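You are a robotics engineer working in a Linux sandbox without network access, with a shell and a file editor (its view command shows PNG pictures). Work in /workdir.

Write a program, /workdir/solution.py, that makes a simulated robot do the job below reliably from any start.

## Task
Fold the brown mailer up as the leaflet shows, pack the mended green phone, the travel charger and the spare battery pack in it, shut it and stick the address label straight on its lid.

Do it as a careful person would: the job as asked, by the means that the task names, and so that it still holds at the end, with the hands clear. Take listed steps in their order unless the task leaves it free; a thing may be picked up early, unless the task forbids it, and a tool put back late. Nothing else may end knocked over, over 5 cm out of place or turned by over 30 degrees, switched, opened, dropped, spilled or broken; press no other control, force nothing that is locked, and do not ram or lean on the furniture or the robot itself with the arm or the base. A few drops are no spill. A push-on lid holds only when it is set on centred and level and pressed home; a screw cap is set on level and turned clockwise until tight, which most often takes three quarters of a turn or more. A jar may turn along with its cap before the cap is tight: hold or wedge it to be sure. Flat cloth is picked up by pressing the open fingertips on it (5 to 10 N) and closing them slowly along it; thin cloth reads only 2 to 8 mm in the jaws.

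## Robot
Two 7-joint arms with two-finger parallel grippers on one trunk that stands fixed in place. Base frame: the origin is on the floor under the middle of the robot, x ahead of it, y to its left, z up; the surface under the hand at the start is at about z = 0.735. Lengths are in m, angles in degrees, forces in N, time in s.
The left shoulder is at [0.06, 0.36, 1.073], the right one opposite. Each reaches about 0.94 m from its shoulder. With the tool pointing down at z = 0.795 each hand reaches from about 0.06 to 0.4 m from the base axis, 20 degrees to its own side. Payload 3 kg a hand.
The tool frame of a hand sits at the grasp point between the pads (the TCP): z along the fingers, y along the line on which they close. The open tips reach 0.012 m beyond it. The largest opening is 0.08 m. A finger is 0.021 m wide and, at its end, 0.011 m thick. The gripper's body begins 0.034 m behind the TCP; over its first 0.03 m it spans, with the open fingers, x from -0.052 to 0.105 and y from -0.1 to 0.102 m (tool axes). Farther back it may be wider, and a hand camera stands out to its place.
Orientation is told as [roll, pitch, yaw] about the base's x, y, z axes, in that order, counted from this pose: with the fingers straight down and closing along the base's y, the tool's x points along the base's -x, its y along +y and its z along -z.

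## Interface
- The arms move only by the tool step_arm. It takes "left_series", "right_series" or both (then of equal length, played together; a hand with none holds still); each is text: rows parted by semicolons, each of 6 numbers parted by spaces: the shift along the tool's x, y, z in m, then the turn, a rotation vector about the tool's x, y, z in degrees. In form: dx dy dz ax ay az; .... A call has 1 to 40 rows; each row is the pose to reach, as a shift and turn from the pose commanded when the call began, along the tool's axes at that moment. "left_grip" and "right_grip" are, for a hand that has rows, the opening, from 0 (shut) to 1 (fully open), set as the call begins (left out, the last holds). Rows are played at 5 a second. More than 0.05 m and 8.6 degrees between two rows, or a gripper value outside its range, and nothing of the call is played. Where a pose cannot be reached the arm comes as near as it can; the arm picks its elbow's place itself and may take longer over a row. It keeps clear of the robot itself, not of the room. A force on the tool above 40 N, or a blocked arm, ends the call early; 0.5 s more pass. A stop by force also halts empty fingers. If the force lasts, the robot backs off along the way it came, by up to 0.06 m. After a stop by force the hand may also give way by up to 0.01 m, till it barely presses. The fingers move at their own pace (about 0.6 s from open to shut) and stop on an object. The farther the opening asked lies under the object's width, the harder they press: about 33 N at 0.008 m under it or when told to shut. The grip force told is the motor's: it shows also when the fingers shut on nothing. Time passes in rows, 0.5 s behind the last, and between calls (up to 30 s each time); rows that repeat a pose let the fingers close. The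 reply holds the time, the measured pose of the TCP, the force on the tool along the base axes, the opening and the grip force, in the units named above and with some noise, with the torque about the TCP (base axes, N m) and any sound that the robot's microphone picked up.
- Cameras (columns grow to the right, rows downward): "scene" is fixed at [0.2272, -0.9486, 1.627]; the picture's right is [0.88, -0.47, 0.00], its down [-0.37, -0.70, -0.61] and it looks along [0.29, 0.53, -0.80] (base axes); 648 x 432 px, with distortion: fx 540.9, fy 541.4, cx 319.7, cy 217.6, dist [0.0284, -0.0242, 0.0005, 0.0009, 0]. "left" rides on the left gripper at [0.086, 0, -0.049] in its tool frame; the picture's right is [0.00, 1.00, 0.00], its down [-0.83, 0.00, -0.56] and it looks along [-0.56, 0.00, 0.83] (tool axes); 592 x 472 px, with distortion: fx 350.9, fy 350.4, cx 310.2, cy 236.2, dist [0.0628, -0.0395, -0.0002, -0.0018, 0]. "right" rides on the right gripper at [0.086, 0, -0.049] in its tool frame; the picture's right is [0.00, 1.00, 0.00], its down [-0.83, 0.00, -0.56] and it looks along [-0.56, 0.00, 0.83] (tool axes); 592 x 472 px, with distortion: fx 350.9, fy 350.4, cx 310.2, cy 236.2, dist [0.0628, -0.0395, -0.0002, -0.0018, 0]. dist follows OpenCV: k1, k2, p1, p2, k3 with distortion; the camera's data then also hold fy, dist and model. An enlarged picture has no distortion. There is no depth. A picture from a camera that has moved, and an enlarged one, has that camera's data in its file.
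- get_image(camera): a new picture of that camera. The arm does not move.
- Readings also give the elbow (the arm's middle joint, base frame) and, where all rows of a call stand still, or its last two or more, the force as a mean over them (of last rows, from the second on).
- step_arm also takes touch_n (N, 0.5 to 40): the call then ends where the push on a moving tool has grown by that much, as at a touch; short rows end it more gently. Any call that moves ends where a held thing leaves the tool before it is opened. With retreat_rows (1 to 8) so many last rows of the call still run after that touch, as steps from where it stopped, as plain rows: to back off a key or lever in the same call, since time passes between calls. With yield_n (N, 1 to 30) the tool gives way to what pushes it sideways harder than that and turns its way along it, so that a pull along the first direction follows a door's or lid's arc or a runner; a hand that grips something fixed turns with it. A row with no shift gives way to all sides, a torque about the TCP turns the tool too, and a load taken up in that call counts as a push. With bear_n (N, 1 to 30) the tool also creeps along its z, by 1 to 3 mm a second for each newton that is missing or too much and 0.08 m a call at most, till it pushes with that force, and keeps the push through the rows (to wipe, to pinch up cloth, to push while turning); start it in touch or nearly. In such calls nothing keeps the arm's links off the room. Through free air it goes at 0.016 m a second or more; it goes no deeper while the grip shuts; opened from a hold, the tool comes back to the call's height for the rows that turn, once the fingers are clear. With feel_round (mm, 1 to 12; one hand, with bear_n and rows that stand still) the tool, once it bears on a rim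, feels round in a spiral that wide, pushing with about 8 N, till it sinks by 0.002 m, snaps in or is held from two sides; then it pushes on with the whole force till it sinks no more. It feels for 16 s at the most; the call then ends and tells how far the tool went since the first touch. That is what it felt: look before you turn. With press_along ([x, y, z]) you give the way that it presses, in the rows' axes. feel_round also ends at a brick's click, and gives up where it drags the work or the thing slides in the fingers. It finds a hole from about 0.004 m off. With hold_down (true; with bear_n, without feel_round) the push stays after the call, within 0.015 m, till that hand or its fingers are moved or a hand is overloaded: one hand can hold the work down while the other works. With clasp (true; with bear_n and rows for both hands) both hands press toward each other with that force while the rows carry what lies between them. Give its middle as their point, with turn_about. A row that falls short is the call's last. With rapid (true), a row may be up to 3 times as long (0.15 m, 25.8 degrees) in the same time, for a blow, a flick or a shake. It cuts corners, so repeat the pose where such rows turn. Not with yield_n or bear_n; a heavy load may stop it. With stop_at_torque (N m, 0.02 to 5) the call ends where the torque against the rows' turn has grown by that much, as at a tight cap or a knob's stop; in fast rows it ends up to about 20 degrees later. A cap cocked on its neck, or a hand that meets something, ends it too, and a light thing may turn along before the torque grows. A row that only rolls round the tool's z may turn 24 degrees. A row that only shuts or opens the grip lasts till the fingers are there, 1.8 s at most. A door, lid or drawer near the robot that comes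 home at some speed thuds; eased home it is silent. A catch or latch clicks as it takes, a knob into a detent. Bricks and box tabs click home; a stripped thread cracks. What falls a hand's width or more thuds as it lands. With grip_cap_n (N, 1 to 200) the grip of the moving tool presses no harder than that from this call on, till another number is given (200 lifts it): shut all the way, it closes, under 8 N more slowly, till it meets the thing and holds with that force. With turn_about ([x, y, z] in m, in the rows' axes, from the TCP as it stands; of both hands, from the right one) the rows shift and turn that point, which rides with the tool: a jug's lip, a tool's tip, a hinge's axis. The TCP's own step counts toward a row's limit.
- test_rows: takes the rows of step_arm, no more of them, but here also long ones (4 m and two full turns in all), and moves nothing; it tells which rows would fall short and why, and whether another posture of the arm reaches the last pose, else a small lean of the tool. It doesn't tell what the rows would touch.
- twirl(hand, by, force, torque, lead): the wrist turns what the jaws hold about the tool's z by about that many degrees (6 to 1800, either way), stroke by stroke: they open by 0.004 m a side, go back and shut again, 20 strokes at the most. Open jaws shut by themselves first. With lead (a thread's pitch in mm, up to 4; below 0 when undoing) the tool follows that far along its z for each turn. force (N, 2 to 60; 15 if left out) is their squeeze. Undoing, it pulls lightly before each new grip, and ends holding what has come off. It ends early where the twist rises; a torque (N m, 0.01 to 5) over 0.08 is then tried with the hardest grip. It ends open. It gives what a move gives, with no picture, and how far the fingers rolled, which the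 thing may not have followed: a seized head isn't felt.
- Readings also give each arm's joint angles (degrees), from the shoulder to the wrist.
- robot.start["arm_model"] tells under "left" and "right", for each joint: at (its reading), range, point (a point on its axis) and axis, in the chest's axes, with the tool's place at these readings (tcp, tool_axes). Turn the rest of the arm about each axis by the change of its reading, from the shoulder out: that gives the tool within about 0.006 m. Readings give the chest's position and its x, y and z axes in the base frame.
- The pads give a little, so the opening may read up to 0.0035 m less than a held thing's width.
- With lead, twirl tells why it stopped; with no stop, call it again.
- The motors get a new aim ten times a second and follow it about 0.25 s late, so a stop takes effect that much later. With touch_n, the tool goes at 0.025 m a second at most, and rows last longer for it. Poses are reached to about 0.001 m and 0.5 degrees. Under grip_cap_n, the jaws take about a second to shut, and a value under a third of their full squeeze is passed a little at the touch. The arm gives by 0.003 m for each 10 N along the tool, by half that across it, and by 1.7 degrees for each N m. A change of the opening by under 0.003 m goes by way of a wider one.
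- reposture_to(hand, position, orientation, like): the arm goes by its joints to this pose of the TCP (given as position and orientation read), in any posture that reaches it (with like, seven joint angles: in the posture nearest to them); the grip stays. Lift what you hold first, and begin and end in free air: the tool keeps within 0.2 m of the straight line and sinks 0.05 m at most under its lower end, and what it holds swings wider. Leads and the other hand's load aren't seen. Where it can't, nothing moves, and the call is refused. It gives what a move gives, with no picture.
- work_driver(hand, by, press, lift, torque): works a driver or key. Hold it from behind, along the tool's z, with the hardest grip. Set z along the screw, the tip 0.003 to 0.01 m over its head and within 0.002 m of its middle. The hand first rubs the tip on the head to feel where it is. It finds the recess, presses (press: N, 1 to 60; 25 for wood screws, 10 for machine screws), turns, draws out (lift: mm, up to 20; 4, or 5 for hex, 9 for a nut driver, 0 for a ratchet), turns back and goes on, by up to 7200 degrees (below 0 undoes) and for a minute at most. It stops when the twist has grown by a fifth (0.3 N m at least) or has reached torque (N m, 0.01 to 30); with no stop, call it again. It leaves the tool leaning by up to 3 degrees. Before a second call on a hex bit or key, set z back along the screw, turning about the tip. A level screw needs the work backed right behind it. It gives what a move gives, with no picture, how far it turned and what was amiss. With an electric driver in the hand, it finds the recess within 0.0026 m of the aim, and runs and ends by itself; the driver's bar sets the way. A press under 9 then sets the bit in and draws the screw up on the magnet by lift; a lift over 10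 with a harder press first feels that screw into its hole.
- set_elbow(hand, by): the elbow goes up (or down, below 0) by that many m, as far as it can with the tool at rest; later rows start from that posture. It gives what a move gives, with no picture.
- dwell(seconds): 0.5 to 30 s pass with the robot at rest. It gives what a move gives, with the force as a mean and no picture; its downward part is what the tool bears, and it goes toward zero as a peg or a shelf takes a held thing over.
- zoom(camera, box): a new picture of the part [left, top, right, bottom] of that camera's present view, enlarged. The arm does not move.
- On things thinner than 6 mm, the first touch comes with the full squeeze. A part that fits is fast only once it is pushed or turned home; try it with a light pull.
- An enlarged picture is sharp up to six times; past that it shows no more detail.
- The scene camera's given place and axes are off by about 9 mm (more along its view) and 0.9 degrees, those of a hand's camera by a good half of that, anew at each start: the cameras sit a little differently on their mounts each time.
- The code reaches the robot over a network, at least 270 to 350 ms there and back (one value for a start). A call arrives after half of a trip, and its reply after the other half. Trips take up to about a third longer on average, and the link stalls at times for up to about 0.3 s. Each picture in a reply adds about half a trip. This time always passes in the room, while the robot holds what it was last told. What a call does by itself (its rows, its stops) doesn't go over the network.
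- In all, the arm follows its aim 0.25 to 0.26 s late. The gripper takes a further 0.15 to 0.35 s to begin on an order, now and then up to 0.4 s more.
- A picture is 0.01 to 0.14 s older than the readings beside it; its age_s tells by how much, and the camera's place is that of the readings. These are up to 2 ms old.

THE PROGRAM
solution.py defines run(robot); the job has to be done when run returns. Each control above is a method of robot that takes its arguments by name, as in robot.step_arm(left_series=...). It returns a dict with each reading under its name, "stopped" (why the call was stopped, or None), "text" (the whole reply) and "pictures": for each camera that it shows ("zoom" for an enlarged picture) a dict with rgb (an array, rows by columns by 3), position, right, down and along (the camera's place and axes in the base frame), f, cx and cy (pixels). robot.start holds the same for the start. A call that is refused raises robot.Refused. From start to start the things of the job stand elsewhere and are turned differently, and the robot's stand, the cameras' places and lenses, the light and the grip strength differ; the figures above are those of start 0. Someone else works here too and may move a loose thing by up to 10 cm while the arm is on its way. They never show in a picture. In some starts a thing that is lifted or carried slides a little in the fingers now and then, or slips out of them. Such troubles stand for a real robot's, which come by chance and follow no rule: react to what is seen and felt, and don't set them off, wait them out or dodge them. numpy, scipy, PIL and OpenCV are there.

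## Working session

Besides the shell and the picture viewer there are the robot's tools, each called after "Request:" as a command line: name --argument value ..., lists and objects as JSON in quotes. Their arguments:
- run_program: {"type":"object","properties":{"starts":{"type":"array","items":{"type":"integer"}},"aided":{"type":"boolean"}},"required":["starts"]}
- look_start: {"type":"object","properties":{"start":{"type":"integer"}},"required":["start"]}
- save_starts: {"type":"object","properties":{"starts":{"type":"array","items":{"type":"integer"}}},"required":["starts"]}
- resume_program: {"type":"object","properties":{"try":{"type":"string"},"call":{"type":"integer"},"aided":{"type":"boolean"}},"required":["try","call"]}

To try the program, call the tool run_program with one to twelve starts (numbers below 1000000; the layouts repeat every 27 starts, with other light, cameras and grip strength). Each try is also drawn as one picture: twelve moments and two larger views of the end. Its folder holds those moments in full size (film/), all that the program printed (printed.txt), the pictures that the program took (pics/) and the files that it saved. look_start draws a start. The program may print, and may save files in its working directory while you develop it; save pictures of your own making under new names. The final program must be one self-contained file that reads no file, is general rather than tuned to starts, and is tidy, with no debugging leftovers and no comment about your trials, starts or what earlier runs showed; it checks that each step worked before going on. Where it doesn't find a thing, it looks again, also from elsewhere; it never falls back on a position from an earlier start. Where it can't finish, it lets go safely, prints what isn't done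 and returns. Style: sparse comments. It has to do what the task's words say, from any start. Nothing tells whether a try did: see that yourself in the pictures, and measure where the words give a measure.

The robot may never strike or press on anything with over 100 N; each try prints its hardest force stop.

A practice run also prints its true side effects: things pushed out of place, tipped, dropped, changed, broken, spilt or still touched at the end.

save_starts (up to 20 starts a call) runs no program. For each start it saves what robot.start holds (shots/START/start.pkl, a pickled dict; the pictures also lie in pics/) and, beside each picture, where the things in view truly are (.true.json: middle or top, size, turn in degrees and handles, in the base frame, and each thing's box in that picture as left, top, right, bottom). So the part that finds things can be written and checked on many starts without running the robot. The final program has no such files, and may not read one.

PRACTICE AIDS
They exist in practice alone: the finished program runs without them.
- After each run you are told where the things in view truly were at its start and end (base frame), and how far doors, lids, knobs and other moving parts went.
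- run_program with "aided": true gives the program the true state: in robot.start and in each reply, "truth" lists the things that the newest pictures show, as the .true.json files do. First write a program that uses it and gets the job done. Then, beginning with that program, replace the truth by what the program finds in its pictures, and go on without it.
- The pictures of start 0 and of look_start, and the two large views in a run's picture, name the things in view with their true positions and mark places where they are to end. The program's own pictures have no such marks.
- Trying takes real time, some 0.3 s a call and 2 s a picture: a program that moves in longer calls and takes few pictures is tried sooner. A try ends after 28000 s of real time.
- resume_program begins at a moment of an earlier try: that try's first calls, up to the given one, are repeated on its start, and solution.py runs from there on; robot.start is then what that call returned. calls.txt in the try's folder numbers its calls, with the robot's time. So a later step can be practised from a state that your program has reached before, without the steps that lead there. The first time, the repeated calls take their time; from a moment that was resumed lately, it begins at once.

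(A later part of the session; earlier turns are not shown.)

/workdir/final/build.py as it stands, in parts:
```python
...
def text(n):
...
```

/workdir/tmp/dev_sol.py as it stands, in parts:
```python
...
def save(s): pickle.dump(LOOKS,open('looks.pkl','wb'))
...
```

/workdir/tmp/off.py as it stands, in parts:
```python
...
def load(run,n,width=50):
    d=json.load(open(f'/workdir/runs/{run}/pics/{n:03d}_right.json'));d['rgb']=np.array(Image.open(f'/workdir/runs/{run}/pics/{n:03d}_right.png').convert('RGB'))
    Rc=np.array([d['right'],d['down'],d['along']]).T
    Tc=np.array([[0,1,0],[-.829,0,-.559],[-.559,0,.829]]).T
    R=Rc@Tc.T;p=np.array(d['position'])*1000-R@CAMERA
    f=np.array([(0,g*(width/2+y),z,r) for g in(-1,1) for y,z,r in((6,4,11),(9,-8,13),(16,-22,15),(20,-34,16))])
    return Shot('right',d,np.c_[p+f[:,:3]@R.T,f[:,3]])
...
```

```bash
cd /workdir; for s in 66 68; do echo == $s; cat runs/110_start$s/printed.txt | tail -12; ls runs/110_start$s/pics | tail -42 | grep png | tr '\n' ' '; echo; done; grep -n "    def " solution.py | sed -n '40,200p' | awk -F'def ' '{printf "%s%s; ", $1, $2}' | sed 's/(self[^;]*//g; s/:    / /g'
```

```text
== 66
While packing the charger: it has slipped.
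While packing the charger: a finger met something.
While packing the charger: a finger met something.
While packing the charger: a finger met something.
Stopped: packing the charger did not work.
Not done: packing the charger, packing the phone, shutting the lid, sticking the label on.
599_right.png 602_right.png 605_right.png 609_right.png 620_right.png 631_right.png 637_right.png 644_right.png 647_right.png 650_right.png 661_right.png 673_right.png 678_right.png 685_right.png 688_right.png 691_right.png 702_right.png 714_right.png 719_right.png 726_right.png 729_right.png 
== 68
While setting the charger aside: it has moved.
While setting the phone aside: it has slipped.
While setting the charger aside: it has moved.
While packing the phone: it has slipped.
While packing the phone: the phone is not to be seen.
While packing the phone: the phone is not to be seen.
While packing the phone: the phone is not to be seen.
Stopped: packing the phone did not work.
Not done: packing the phone, shutting the lid, sticking the label on.
667_right.png 670_right.png 673_right.png 676_right.png 679_right.png 682_right.png 685_right.png 688_right.png 691_right.png 694_right.png 697_right.png 701_right.png 704_right.png 707_right.png 710_right.png 713_right.png 716_right.png 719_right.png 722_right.png 725_right.png 728_right.png 
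942 aim; 945 force; 948 via; 951 go; 954 shift; 957 touch; 960 rise; 965 fly; 971 creep; 976 level; 984 hold; 995 let_go; 1002 unbrace; 1008 park_left; 1014 park_right; 1018 retreat; 1037 snap; 1043 look; 1058 survey; 1080 match_arms; 1099 measure; 1105 inspect; 1121 check; 1124 confirm; 1131 glance; 1139 follow_drag; 1145 on_bench; 1149 seen; 1154 still_there; 1167 find; 1183 find_things; 1191 find_label; 1200 packed; 1209 labelled; 1222 pry; 1225     point(u, z):; 1250         arc(a):; 1262 crease; 1277 fold_front_wall; 1292     point(u, z):; 1295     arc(a):; 1309 fold_back_wall; 1316     wait():; 1335 swing_back_wall; 1340     touching(a, r, t):; 1345     flap(a):; 1349     pose(a):; 1369 turn_box; 1405 bend_ears; 1411     back(e, w=width):; 1414     low(e):; 1417     high(e):; 1441 square_up; 1454 roll_side_wall; 1470     point(u, z, w=0):; 1473     arc(k):; 1489     over(f, w):; 1499     mid(w, z):; 1505 lock; 1511     mid(w, z):; 1534 bend_lid_back; 1539     pose(a):; 1547 push_phone; 1557 lid_frame; 1561 fork; 1568 straddle; 1574 take_wing; 1582 bend_wing; 1590 flatten_wing; 1601 fold_wings; 1623 release_wing; 1627 corner; 1633 shut_lid; 1652     press(tilt):; 1666 push_box; 1678 take_label; 1685     pose(d, z):; 1696 label_pose; 1702 lay_label; 1707     tip(z):; 1730 press_label; 1742 surface; 1748 blank_gap; 1753 finger_gap; 1764 carry_thing; 1781     carry(poses):; 1788     set_down(goal, force):; 1807 clear_line; 1811 in_the_way; 1818 free_place; 1822     room(p):; 1831 set_aside; 1855 clear_bench; 1878 station; 1895 stands_at; 1899 push_blank; 1907     gap_to(P, c, x, y):; 1910     blank_room(C, E):; 1916     finger_room(P):; 1944     ground(ps):; 1966 align; 1979 bring; 1989 brace; 2003 prepare; 2012 raise_front; 2025 raise_back; 2032 fold_ears; 2041 ears_in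; 2045 raise_side; 2061 open_lid; 2068 drag_clear; 2095 pack; 2122 close_lid; 2141 stick_label; 2155 achieve; 2170 steps; 
```

```bash
cd /workdir; sed -n 1145,1400p solution.py
```

```text
    def on_bench(self, x, y):
        x, y = vec(x, y) - self.mat
        return -235 < x < (330 if y < -200 else 220) and -700 < y < 255

    def seen(self, shot, kind, P, half=260):
        found = [f[1:] for f in spot(shot, self.box, kind, (P[0], P[1], TABLE + SIZES[kind][2]), (half, half))
                 if self.on_bench(*f[1:3])]
        return vec(*found[0]) if found else None

    def still_there(self, kind):
        """Whether the thing shows under the open fingers; a place that two looks agreed on is trusted."""
        x, y, yaw = self.items[kind]
        wide, long, high = SIZES[kind]
        rgb, seen = self.snap().top_view(vec(x, y, TABLE + high + 2)
                                         + grid((0, 0, 0), (wide / 2 + 12, long / 2 + 12), 1) @ Rz(yaw).T, self.box)
        mask = np.zeros(seen.shape, np.uint8)
        cv2.drawContours(mask, outlines(coloured(kind, rgb, self.box) | ~seen, 11, 5), -1, 1, -1)
        if mask[14:-14, 14:-14].mean() > 0.7 or abs(self.doubted - complex(x, y)) < 6:
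            return True
        self.doubted = complex(x, y)
        return False

    def find(self, kind):
        """Looks closely at a thing where it was last seen, else searches the bench for it."""
        for x, y in ((0, -370), (0, -100), (-110, -470), (130, -330), (60, -500), (0, 100), (0, -300)):
            for _ in range(2):
                if self.items.get(kind) is None:
                    break
                P = np.r_[self.items[kind][:2], TABLE]
                out = np.angle(flat(P) - SHOULDER, True)
                self.items[kind] = self.seen(self.look(P, (out - 90, out - 130, out + 180, out + 120), 4,
                                                       max(250, self.safe_z + 20)), kind, P, 170)
                if self.items[kind] is not None and norm((self.items[kind] - P)[:2]) < 45:
                    return self.items[kind]
            P = np.r_[self.mat + (x, y), TABLE]
            self.items[kind] = self.seen(self.look(P, (180, -120), 12, 430), kind, P)
        raise Trouble('the %s is not to be seen' % kind)

    def find_things(self):
        P = np.r_[self.mat + (10, -370), TABLE]
        shot = self.look(P, (180, -120), 12, 430)
        self.items = {kind: self.seen(shot, kind, P) for kind in ('battery', 'charger', 'phone')}
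        for kind, pose in list(self.items.items()):
            if pose is None:
                self.find(kind)

    def find_label(self):
        for x, y, far in ((-60, 325, 280), (-20, 325, 380), (-110, 300, 380), (40, 350, 380)):
            P = np.r_[self.mat + (x, y), FEEDER_TOP]
            found = spot(self.look(P, (215, 240, 180), 20, far), self.box, 'label', P, (170, 110))
            if found:
                self.label = vec(*found[0][1:3], FEEDER_TOP), (found[0][3] + 180) % 180 - 90
                return
        raise Trouble('the label is not to be seen')

    def packed(self, kind):
        shot = self.look(self.centre + UP * 20, [self.box['yaw'] - a for a in (90, 60, 120)], 10, 300)
        mask = thing_mask(shot, self.box, kind,
                          self.centre + grid((0, 2, 38 if kind == 'phone' else 20), (82, 48), 1) @ self.axes.T)
        if kind == 'charger':  # the blurred rim of a coloured thing is grey too
            mask = cv2.morphologyEx(np.uint8(mask), cv2.MORPH_OPEN, disc(5))
        area = max([cv2.contourArea(c) for c in outlines(mask, 9, 11)], default=0)
        return area > 0.4 * np.prod(SIZES[kind][:2])

    def labelled(self):
        shot = self.look(self.centre + UP * 60, [self.box['yaw'] - a for a in (90, 60, 120)], 5, 260)
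        for _, x, y, yaw in spot(shot, self.box, 'label', self.centre + UP * 61, (110, 110)):
            at = self.axes.T @ (vec(x, y, 0) - self.centre)
            askew = (yaw - self.box['yaw'] + 45) % 90 - 45
            if abs(at[0]) < 50 and abs(at[1]) < 15 and abs(askew) < 6:
                return True
        return False


class Fold(Watch):
    """The strokes that fold, shut and label the mailer."""

    def pry(self, hand, hinge, out, length, R, angle, pushes):
        """Lifts a flat panel's edge by friction; returns how far that edge lies from where it was expected."""

        def point(u, z):
            return hinge + (u + FINGER) * out + (z + TIP) * UP

        for _ in range(3):
            self.via(hand, [(point(length + 7, 25), R), (point(length + 6, 5), R), (point(length + 6, 2.5), R)], grip=0,
                     hold=3)
            self.level(hand, TIP - 0.3)
            for _ in range(2):
                self.touch(hand, -out * ((self.at(hand) - point(length - 6, 0)) @ out), 2.5, 1)
                if (self.at(hand) - point(length, 0)) @ out < 3.5:
                    break
            if self.at(hand)[2] > TIP - 0.3:
                self.shift(hand, out * 2.5, hold=1)
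                self.level(hand, TIP - 0.8)
            for push in pushes:
                for _ in range(5):
                    d = push - self.force(hand) @ out
                    if d < 0.15 * push:
                        break
                    self.shift(hand, -out * min(d / 2.6, 3), step=1, hold=2)
                if push < pushes[-1]:
                    self.shift(hand, UP * 3.5, step=0.7, hold=2)
            p0 = self.aim(hand)[0]
            off = out * ((self.at(hand) - point(length, 0)) @ out + 0.5)

            def arc(a):
                return p0 + length * (out * (cos(a) - 1) + UP * sin(a))

            self.via(hand, [(arc(a), R) for a in 57 / length * np.array([0.6, 1.5, 2.7, 4, 5.5])], hold=1)
            self.via(hand, [(arc(a), R) for a in span(420 / length, angle, 130 / length)], hold=2)
            held = self.force(hand) @ out > 1
            self.via(hand, [(point(0, 0) + off + out * (length * cos(a) + 1 + (angle - a) * 0.3)
                             + UP * (length * sin(a) + 1), R) for a in span(angle * 0.9, angle * 0.1, 500 / length)])
            if held or len(pushes) > 1:
                return off
        raise Trouble('panel would not lift')

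    def crease(self, hand, pose, side, goal):
        """Presses a long wall over, till the fingertip's place tells that it lies at the goal angle."""
        a = goal - 6
        self.via(hand, [pose(v) for v in span(132, a, 2)], hold=2)
        for _ in range(5):
            R = self.axes.T @ self.bot.pose(hand)[1]
            tip = self.at(hand) + R[:, 2] * TIP
            edge = max((tip + R[:, j] * d for j, w in ((0, 10), (1, 10.5)) for d in (-w, w)),
                       key=lambda p: -side * p[1])
            now = 181.6 - np.degrees(np.arctan2(edge[2], 51.3 - side * edge[1]))
            if now > goal - 0.8 or norm(self.force(hand)) > 32:
                break
            a += min(goal - now, 4)
            self.via(hand, [pose(a)], step=1.5, hold=2)

    def fold_front_wall(self):
        """Pries the front wall up and creases it so far that it springs back to upright."""
        hand, holder = 'left', 'right'
        hinge = vec(55, -51.3, 0)
        out = -Y
        length = 60.4
        R = lean(0, 0)
        holding = lean(122, 28)
        self.fly(hand, hinge + out * 80 + UP * 150, R, (hinge + out * 80, R), (hinge - out * 30 + UP * 40, R))
        self.fly(holder, vec(-38, 20, 150), holding, (vec(-38, 20, 15), holding))
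        self.hold(holder, (-38, 20, 0), holding)
        off = self.pry(hand, hinge, out, length, R, 42, [11]) if self.angle('FW') < 14 else np.zeros(3)
        self.let_go(holder)
        self.hold(holder, (-45, 150, 0), holding)

        def point(u, z):
            return hinge + off + (u + FINGER) * out + (z + TIP) * UP

        def arc(a):
            if a <= 90:
                return point(length * cos(a) + 1.5 * sin(a) - np.interp(a, [15, 30, 60, 90], [1, 3, 1, 0]),
                             length * sin(a) - np.interp(a, [15, 45, 90], [9, 10, 10]))
            r = np.interp(a, [90, 120], [50, 55])
            return point(r * cos(a) + 1.5 * sin(a), r * sin(a) - 1.5 * cos(a))

        self.via(hand, [(arc(15) + out * 6, R)] + [(arc(a), R) for a in span(15, 130, 4)])
        self.crease(hand, lambda a: (arc(a), R), -1, 151)
        self.bot.sync(hand)
        self.via(hand, [(arc(a), R) for a in span(135, 80, 12)] + [(arc(80) + UP * 40, R)])
        self.let_go(holder, 100)
        self.box.update(FW=85, LFE=-10, RFE=-10)

    def fold_back_wall(self):
        """Pries the tuck flap up, so that a finger can get under the lid and raise the back wall by it."""
        hand, holder = 'right', 'left'
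        out = Y
        R = lean(0, 0, 0)
        holding = lean(-58, 28)

        def wait():
            self.fly(hand, vec(-42, 285, 150), R, (vec(-42, 285, 10), R), (vec(-15, 285, 20), lean(90, 30)))

        wait()
        self.fly(holder, vec(48, 135, 130), holding, (vec(48, 135, 20), holding), (vec(170, 0, 20), lean(-25, 28)))
        self.hold(holder, (48, 135, 0), holding)
        self.confirm()
        wait()
        self.pry(hand, vec(-42, 212.2, 0), out, 54.8, R, 52, [11])
        self.box['TF'] = 26
        self.shift(hand, vec(0, 15, 10))
        holding = lean(-25, 28)
        self.let_go(holder, 30)
        self.go(holder, vec(170, 0, 60), holding)
        self.hold(holder, (170, 0, 0), holding, grip=60)
        self.braced = self.bot.pose(holder)[0]
        self.way_out = vec(175, 0, 80)
        self.swing_back_wall()

    def swing_back_wall(self):
        hand = 'right'
        hinge = vec(-15, 51.3, 0)
        out = Y

        def touching(a, r, t):
            R = lean(90, t)
            point = hinge + (out * cos(a) + UP * sin(a)) * r + (out * sin(a) - UP * cos(a)) * 1.5
            return point - R @ vec(-10, 0, TIP), R

        def flap(a):
            return touching(a, np.interp(a, [5, 15, 30, 115], [204, 200, 197, 192]),
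                            np.interp(a, [3, 10, 25, 45, 80, 115], [28, 32, 40, 50, 50, 35]))

        def pose(a):
            return touching(a, np.interp(a, [40, 60, 77, 90, 105, 120, 150], [150, 145, 128, 98, 56, 54, 55]),
                            np.interp(a, [40, 77, 90, 105, 150], [56, 55, 46, 32, 10]))

        p, R = flap(4)
        p[2] = drop(R) + 4.5
        self.via(hand, [(p + out * 24 + UP * 10, R), (p + out * 22 + UP * 2, R), (p + out * 18, R), (p + out * 9, R),
                        (p, R)] + [flap(a) for a in span(5.5, 20, 1.5)])
        self.via(hand, [flap(a) for a in span(22, 70, 3)])
        self.via(hand, [flap(a) for a in span(73, 115, 3)])
        self.via(hand, [flap(a) for a in span(108, 42, 7)] + [pose(40)])
        self.via(hand, [pose(a) for a in span(44, 77, 4)] + [pose(a) for a in span(79, 105, 2)])
        self.via(hand, [pose(a) for a in span(108, 130, 3)])
        self.crease(hand, pose, 1, 151)
        self.bot.sync(hand)
        self.via(hand, [pose(a) for a in span(135, 105, 6)] + [(pose(105)[0] + out * d, lean(90, 32))
                                                               for d in (10, 20, 35, 60)])
        self.safe_z = 290
        self.box.update(BW=88, L=2, TF=26, LBE=-10, RBE=-10)

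    def turn_box(self, goal, yaw):
        """Slides the mailer to another place by its front wall."""
        hand = 'right'
        bot = self.bot
        goal = np.r_[goal, CARD]
        now = self.box['yaw']
        short = turn_of(yaw - now)
        options = []
        wall = self.box['FW']
        under = self.angle('BW') > 30
        turns = [short, short - 360 * np.sign(short)] if abs(short) > 120 else [short]
        for x, cam, turn in itertools.product((-32, 32), (0, 180), turns):
            R = lean(-90, 4, cam)
            p = vec(x, -51.3 - 52 * cos(wall), 52)
            steps = np.linspace(0, 1, int(max(abs(turn) / 4, norm(goal - self.centre) / 12)) + 2)
            way = [(p + vec(0, -y * under, z), lean(-90, 4 + t * under, cam))
                   for y, z, t in ((45, 66, 0), (22, 38, 10), (5, 18, 5), (0, 0, 0))]
            swerve = Y * self.cramped() * min(40, abs(turn) * 0.6)
            slide = [(self.centre + (goal - self.centre) * k - swerve * sin(180 * k) + Rz(now + turn * k) @ p,
                      Rz(now + turn * k) @ R) for k in steps]
            path = ([self.to_base(way[0][0] + UP * (self.safe_z - 118), way[0][1]), self.to_base(*way[0])] + slide[::6]
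                    + [(goal + Rz(yaw) @ (way[0][0] + UP * z), Rz(yaw) @ way[0][1]) for z in (0, self.safe_z - 118)])
            options.append((bot.posture(hand, path)[0][0] - abs(turn) / 60 + 3 * (x * cos(cam) > 0), way, slide, path))
        _, way, slide, path = max(options, key=lambda o: o[0])
        self.rise(hand)
        bot.fly(hand, path)
        self.go(hand, *way[0], grip=40)
        self.creep(hand, way[1:], hold=1)
        bot.shift(hand, 0, grip=0, hold=4)
        if not 0.5 < bot.width(hand) < 14:
            raise Trouble('nothing between the fingers')
        bot.via(hand, slide[1:], hold=1, loose=True)
```

View /workdir/runs/110_start66/film.png

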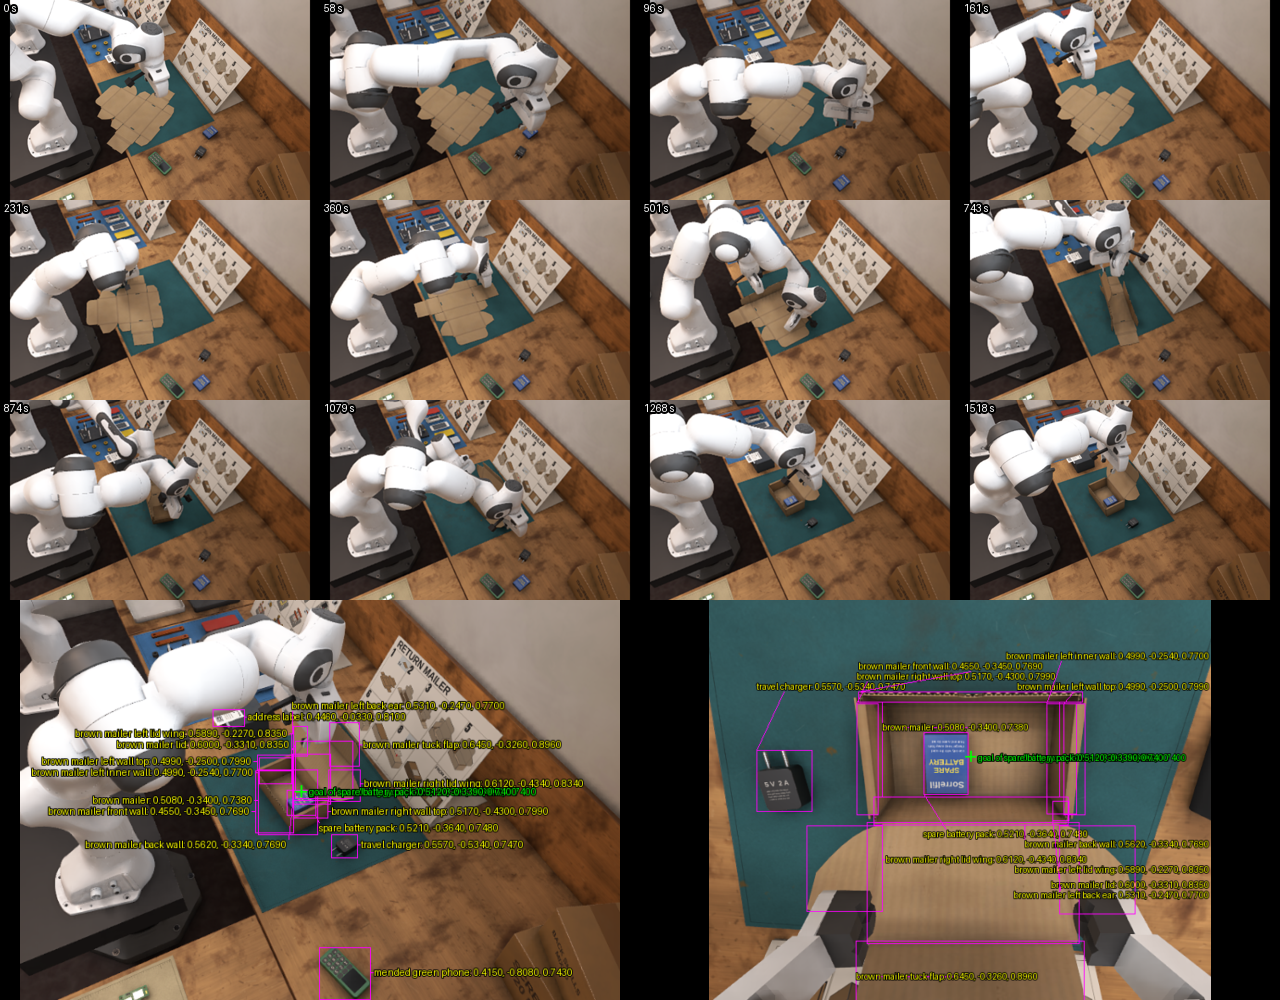

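View /workdir/runs/110_start68/film.png

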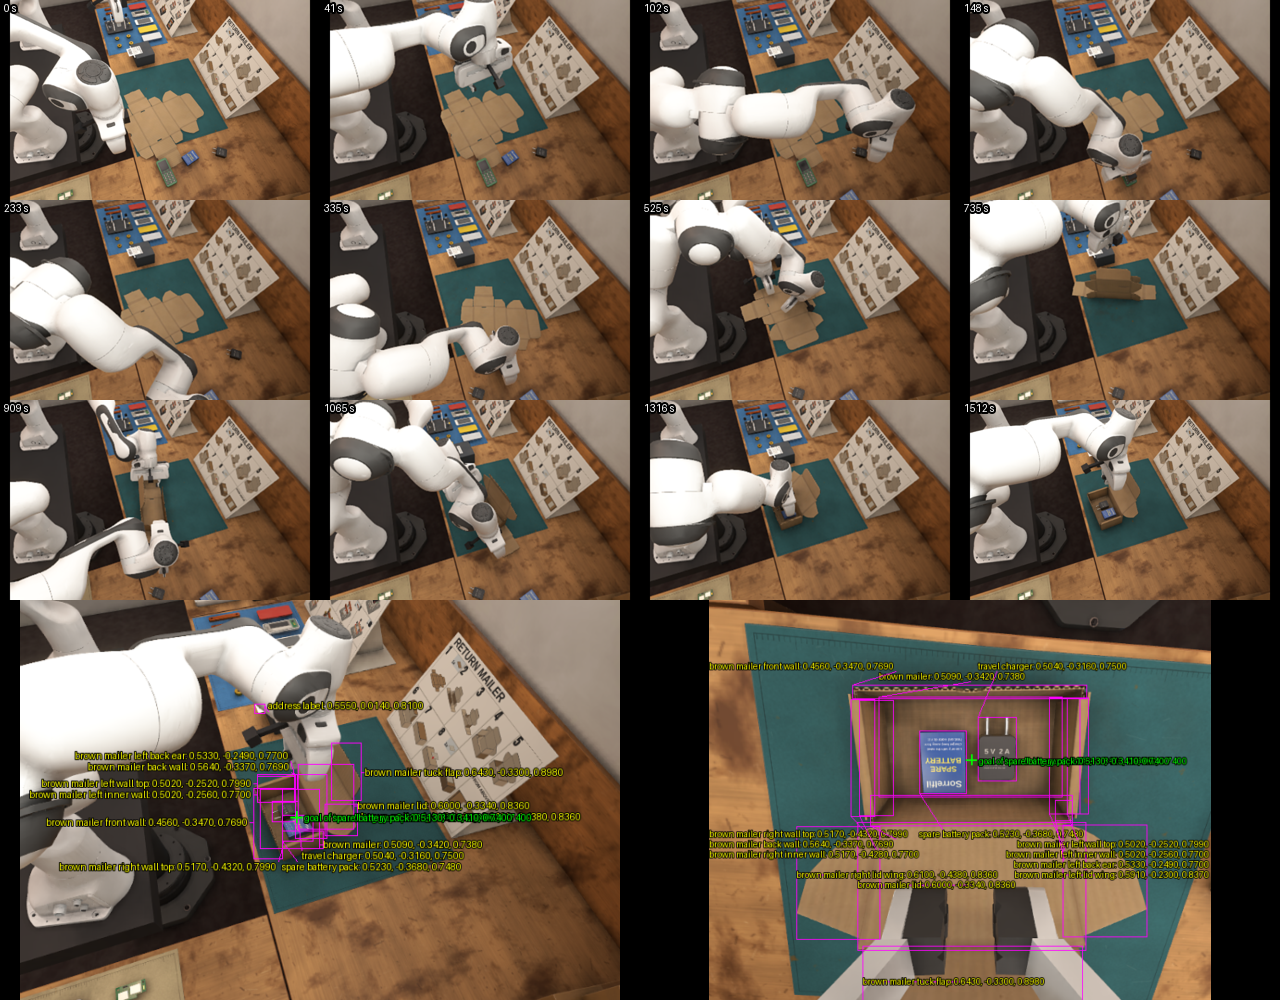

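```bash
cd /workdir; sed -n 1738,1877p solution.py; sed -n 2066,2121p solution.py; sed -n 2155,2204p solution.py
```

```text
class Job(Fold):
    """The steps of the job, each with its check."""

    def surface(self, p, reach):
        """The highest ground within reach of a point."""
        if self.angle('BW') < 30 and self.blank_gap(p) < reach:
            return CARD + 1.5
        return MAT if (np.abs(p[:2] - self.mat) < vec(220, 240) + reach).all() else TABLE

    def blank_gap(self, p):
        """How far a point lies outside the flat blank."""
        x, y, _ = self.axes.T @ (np.r_[p[:2], 0] - self.centre)
        return -max(cv2.pointPolygonTest(np.float32(panel[3]), (x, y), True) for panel in PANELS.values())

    def finger_gap(self, kind, p, R, width):
        """How far the open fingers stay from the other things."""
        tips = np.array([p + R @ vec(x, g * (width / 2 + y), TIP) for g in (-1, 1) for x in (-11, 0, 11)
                         for y in (0, 12)]) * [1, 1, 0]
        gaps = [30]
        for other, pose in self.items.items():
            if other != kind and pose is not None:
                half = vec(SIZES[other][0], SIZES[other][1] + 34 * (other == 'charger'), 99) / 2
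                gaps.append(box_distance((tips - np.r_[pose[:2], 0]) @ Rz(pose[2]), -half, half).min())
        return min(gaps)

    def carry_thing(self, kind, path, width, bare):
        """Takes a thing at the second pose of the path, and lets go of it at the last."""
        hand = 'right'
        bot = self.bot
        p, R = path[1]
        self.rise(hand)
        bot.fly(hand, path)
        bot.via(hand, [(p + UP * 85, R), (p + UP * 40, R)], grip=min(80, width + 20), hold=1)
        bot.sync(hand)
        if not self.still_there(kind):
            raise Trouble('it has moved')
        if bot.go(hand, p, touch_n=9, step=8):
            raise Trouble('a finger met something')
        bot.shift(hand, 0, grip=0, hold=5, grip_cap_n=200)
        if abs(bot.width(hand) - width) > 5:
            raise Trouble('missed')

        def carry(poses):
            why = bot.via(hand, poses, step=22, ang=6, hold=2, soft=True)
            if bot.width(hand) < width - 8:
                self.items[kind][:2] = bot.pose(hand)[0][:2]
                raise Trouble('it has slipped')
            return why

        def set_down(goal, force):
            bot.sync(hand)
            bot.go(hand, np.r_[goal[:2], bot.aim[hand][0][2]], hold=1, soft=True)
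            if not bot.go(hand, goal + UP * 15, step=6, soft=True, touch_n=7):
                bot.go(hand, goal, step=4, hold=2, soft=True, touch_n=force)
            return '' if bot.pose(hand)[0][2] < goal[2] + 12 else 'something is in its place'

        why = carry([(p + UP * 12, R)]) or carry(path[2:-1]) or set_down(path[-1][0], 7 if bare else 20)
        if why:
            here, Q = bot.aim[hand]
            way = path[2:-1 - (not bare)]
            k = int(np.argmin([norm((q - here)[:2]) for q, _ in way]))
            carry([(np.r_[here[:2], way[k][0][2]], Q)] + way[k::-1] + [(p + UP * 30, R)])
            set_down(p - UP * 4, 7)
        bot.shift(hand, 0, grip=width + (16 if bare or why else 7), hold=3, soft=True)
        bot.shift(hand, -bot.aim[hand][1][:, 2] * 70 + UP * 20, loose=True)
        if why:
            raise Trouble(why)

    def clear_line(self):
        """The y beyond which things are out of the way of the folding."""
        return min(self.station('left side')[0][1], self.station('right side')[0][1]) - 290

    def in_the_way(self, kind):
        p = self.items[kind]
        r = np.hypot(*SIZES[kind][:2]) / 2
        R = lean(0, 0, p[2] + 90)
        return (p[1] + r > self.clear_line() or self.blank_gap(p) < r + 20 or abs(flat(p) - SHOULDER) > 765
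                or self.finger_gap(kind, np.r_[p[:2], TABLE], R, SIZES[kind][0] + 20) < 4)

    def free_place(self, kind):
        r = np.hypot(*SIZES[kind][:2]) / 2
        others = [flat(p) for k, p in self.items.items() if k != kind]

        def room(p):
            x, y = p[:2] - self.mat
            far = abs(flat(p) - SHOULDER)
            return min(self.clear_line() - p[1] - r, x + 232 - r, y + 640 - r, max(110 - x, y + 540) - r, 745 - far,
                       self.blank_gap(p) - r - 45, *(abs(flat(p) - o) - 112 for o in others))

        places = grid(np.r_[self.mat + (-20, -470), TABLE], (160, 140), 20).reshape(-1, 3)
        return max(places, key=lambda p: min(room(p), 12) - abs(flat(p) - flat(self.mat) + 480j) / 60)

    def set_aside(self, kind):
        *c, yaw = self.find(kind)
        c = vec(*c, 0)
        goal = self.free_place(kind)
        options = []
        bot = self.bot
        for width, axis in ((SIZES[kind][0], yaw), (SIZES[kind][1], yaw + 90))[:1 + (kind == 'battery')]:
            for cam in (axis + 90, axis - 90):
                for tilt in (0,) if abs(flat(c) - SHOULDER) < 750 else (0, 15, 30):
                    R = lean(cam, tilt * np.sign(((SHOULDER - flat(c)).conjugate() * phasor(cam)).real), cam)
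                    low = self.surface(c, 36) + 3 + drop(R)
                    p = c + UP * low
                    end = goal * [1, 1, 0] + UP * (low - 6)
                    for turn in (0, turn_of(180 - cam)):
                        way = [(p + (end - p) * k * [1, 1, 0] + UP * 42, Rz(turn * k) @ R)
                               for k in np.linspace(0, 1, 7)]
                        path = [(p + UP * (self.safe_z - 10), R), (p, R)] + way + [(end, way[-1][1])]
                        options.append((min(bot.posture('right', path)[0][0], 10)
                                        + 3 * min(self.finger_gap(kind, p, R, width + 20), 8) - tilt / 10
                                        - abs(turn) / 60 - width / 10, path, width, turn))
        _, path, width, turn = max(options, key=lambda o: o[0])
        self.carry_thing(kind, path, width, True)
        self.items[kind] = vec(*goal[:2], yaw + turn)

    def clear_bench(self):
        """Sets aside what lies where the mailer has to be turned and folded."""
        failed = None
        moved = []
        for _ in range(10):
            kinds = [k for k in self.items
                     if self.in_the_way(k) and (k not in moved or self.blank_gap(self.items[k]) < 60)]
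            if not kinds:
                return
            kinds = [k for k in kinds if k != failed] or kinds
            kind = max(kinds, key=lambda k: self.finger_gap(k, np.r_[self.items[k][:2], TABLE],
                                                            lean(0, 0, self.items[k][2] + 90), SIZES[k][0] + 20))
            try:
                self.set_aside(kind)
                moved.append(kind)
            except Trouble as why:
                print('While setting the %s aside: %s.' % (kind, why))
                self.retreat()
                self.find(kind)
                failed = kind
        if any(self.blank_gap(p) < 20 for p in self.items.values()):
            raise Trouble('a thing still lies on the mailer')

        self.check()

    def drag_clear(self, kind):
        """Draws a thing that has fallen beside the box away from it, with the fingertips on its top."""
        hand = 'right'
        bot = self.bot
        x, y, _ = self.axes.T @ (np.r_[self.items[kind][:2], 0] - self.centre)
        if not 5 < box_distance(vec(x, y, 0)[None], (-93, -53, -99), (93, 53 + 80 * (y > 53), 99))[0] < 115:
            return False
        end = -225 if x < -93 else 225
        away = 90 - 90 * np.sign(x) if abs(x) > 93 else 90 * np.sign(y)
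        options = []
        for cam in (away + 180, away):
            R = lean(away, 20, cam)
            p = against(vec(x, y, SIZES[kind][2]), UP, R) + heading(away) * 6
            path = [(p + UP * 30, R), (p, R), (p + X * (end - x), R)]
            options.append((bot.posture(hand, [self.to_base(*pose) for pose in path])[0][0], path))
        path = max(options, key=lambda o: o[0])[1]
        p, R = path[1]
        self.fly(hand, p + UP * 80, R, *path, grip=6)
        self.creep(hand, [(p + UP * 10, R)], hold=1)
        if bot.touch(hand, -UP * 18):
            self.via(hand, [(self.aim(hand)[0] + X * (end - x), R)], step=5, soft=True, loose=True, bear_n=8,
                     press_along=(-UP @ R).tolist())
            self.items[kind][:2] = self.to_base(vec(end, y, 0), R)[0][:2]
        bot.sync(hand)
        bot.shift(hand, UP * 60, soft=True)
        return True

    def pack(self, kind):
        self.bring('packing')
        self.find(kind)
        for _ in range(2):
            if self.drag_clear(kind):
                self.find(kind)
        *c, yaw = self.items[kind]
        c = vec(*c, 0)
        width = SIZES[kind][0]
        options = []
        low, p, R = dict(battery=(6, vec(27, 11, 31), lean(0, 0, -90)), charger=(7, vec(-23, 6, 31), lean(0, 0, -90)),
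                         phone=(2, vec(0, 4, 44), lean(-90, 15, 0)))[kind]
        p, R = self.to_base(p, R)
        c[2] = self.surface(c, 36) + TIP + low
        up, over = [np.r_[v[:2], CARD + 170] for v in (c, p)]
        for cam in (90, -90):
            Rc = lean(0, 0, yaw + cam)
            short = turn_of(rotvec(R @ Rc.T)[2])
            for turn in (short, short - 360 * np.sign(short)):
                way = [(up + (over - up) * k, Rz(turn * k) @ Rc) for k in np.linspace(0, 1, int(abs(turn) / 40) + 3)]
                path = [(up + UP * (self.safe_z - 170), Rc), (c, Rc)] + way + [(over, R), (p + UP * 58, R), (p, R)]
                if abs(turn) < 290:
                    options.append((self.bot.posture('right', path)[0][0] - abs(turn) / 60, path))
        self.carry_thing(kind, max(options, key=lambda o: o[0])[1], width, False)
        self.items[kind] = np.r_[p[:2], 0]
        self.check()

    def achieve(self, what, act, done):
        """Repeats a step, which ends with a look, till it has worked."""
        for _ in range(4):
            try:
                act()
            except Trouble as why:
                print('While %s: %s.' % (what, why))
                self.retreat()
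                if self.box:
                    self.check()
            if done():
                self.unsure = {}
                return
        raise GiveUp(what + ' did not work')

    def steps(self):
        """The job as a list of (what, how, check)."""
        return [('finding the things', self.prepare, lambda: 'survey' in self.finished),
                ('raising the front wall', self.raise_front, lambda: self.angle('FW') > 74),
                ('raising the back wall', self.raise_back, lambda: self.angle('BW') > 76),
                ('folding the left ears in', partial(self.fold_ears, -1), partial(self.ears_in, -1)),
                ('locking the left wall', partial(self.raise_side, -1), lambda: 'L' in self.finished),
                ('folding the right ears in', partial(self.fold_ears, 1), partial(self.ears_in, 1)),
                ('locking the right wall', partial(self.raise_side, 1), lambda: 'R' in self.finished),
                ('bending the lid back', self.open_lid, lambda: self.angle('L') < -24),
                ('packing the battery', partial(self.pack, 'battery'), partial(self.packed, 'battery')),
                ('packing the charger', partial(self.pack, 'charger'), partial(self.packed, 'charger')),
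                ('packing the phone', partial(self.pack, 'phone'), partial(self.packed, 'phone')),
                ('shutting the lid', self.close_lid, lambda: 'lid' in self.finished and self.angle('BW', 'L') > 168),
                ('sticking the label on', self.stick_label, self.labelled)]


def run(robot):
    job = Job(robot)
    steps = job.steps()
    try:
        while steps:
            job.achieve(*steps[0])
            steps.pop(0)
    except (Trouble, GiveUp) as why:
        print('Stopped: %s.' % why)
    finally:
        try:
            job.retreat()
        except Trouble as why:
            print('The hands could not be drawn clear: %s.' % why)
    if steps:
        print('Not done: %s.' % ', '.join(step[0] for step in steps))
    else:
        print('The mailer is folded, packed, shut and labelled.')
```

```bash
cd /workdir; tail -75 runs/110_start68/calls.txt | cut -c1-110 | head -45; python3 - <<'E'
from PIL import Image, ImageDraw
import glob,json
def sheet(d,names,out):
    W,H=296,236
    im=Image.new('RGB',(W*6,H*((len(names)+5)//6)))
    for i,n in enumerate(names):
        t=Image.open(n).convert('RGB').resize((W,H)); 
        j=json.load(open(n.replace('.png','.json')))
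        ImageDraw.Draw(t).text((3,3),n.split('/')[-1]+' '+str([round(v,2) for v in j.get('position',[])]),fill='yellow')
        im.paste(t,(i%6*W,i//6*H))
    im.save(out)
n=sorted(glob.glob('runs/110_start68/pics/*.png'))
sheet(0,n[-30:-6],'tmp/s68.png')
n=sorted(glob.glob('runs/110_start66/pics/*.png'))
sheet(0,n[-18:],'tmp/s66.png')
E
```

```text
595 1383.0 s reposture_to
596 1384.3 s dwell
597 1384.6 s get_image
598 1389.4 s reposture_to
599 1390.7 s dwell
600 1391.0 s get_image
601 1396.8 s reposture_to
602 1398.1 s dwell
603 1398.5 s get_image
604 1403.0 s reposture_to
605 1404.3 s dwell
606 1404.7 s get_image
607 1407.4 s reposture_to
608 1408.7 s dwell
609 1409.0 s get_image
610 1412.8 s reposture_to
611 1414.1 s dwell
612 1414.4 s get_image
613 1416.8 s reposture_to
614 1418.1 s dwell
615 1418.5 s get_image
616 1421.5 s reposture_to
617 1422.9 s dwell
618 1423.2 s get_image
619 1425.7 s reposture_to
620 1427.0 s dwell
621 1427.3 s get_image
622 1429.9 s reposture_to
623 1431.2 s dwell
624 1431.6 s get_image
625 1435.6 s reposture_to
626 1436.9 s dwell
627 1437.2 s get_image
628 1442.4 s reposture_to
629 1443.7 s dwell
630 1444.1 s get_image
631 1448.5 s reposture_to
632 1449.9 s dwell
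633 1450.2 s get_image
634 1452.8 s reposture_to
635 1454.0 s dwell
636 1454.4 s get_image
637 1458.2 s reposture_to
638 1459.5 s dwell
639 1459.8 s get_image
```

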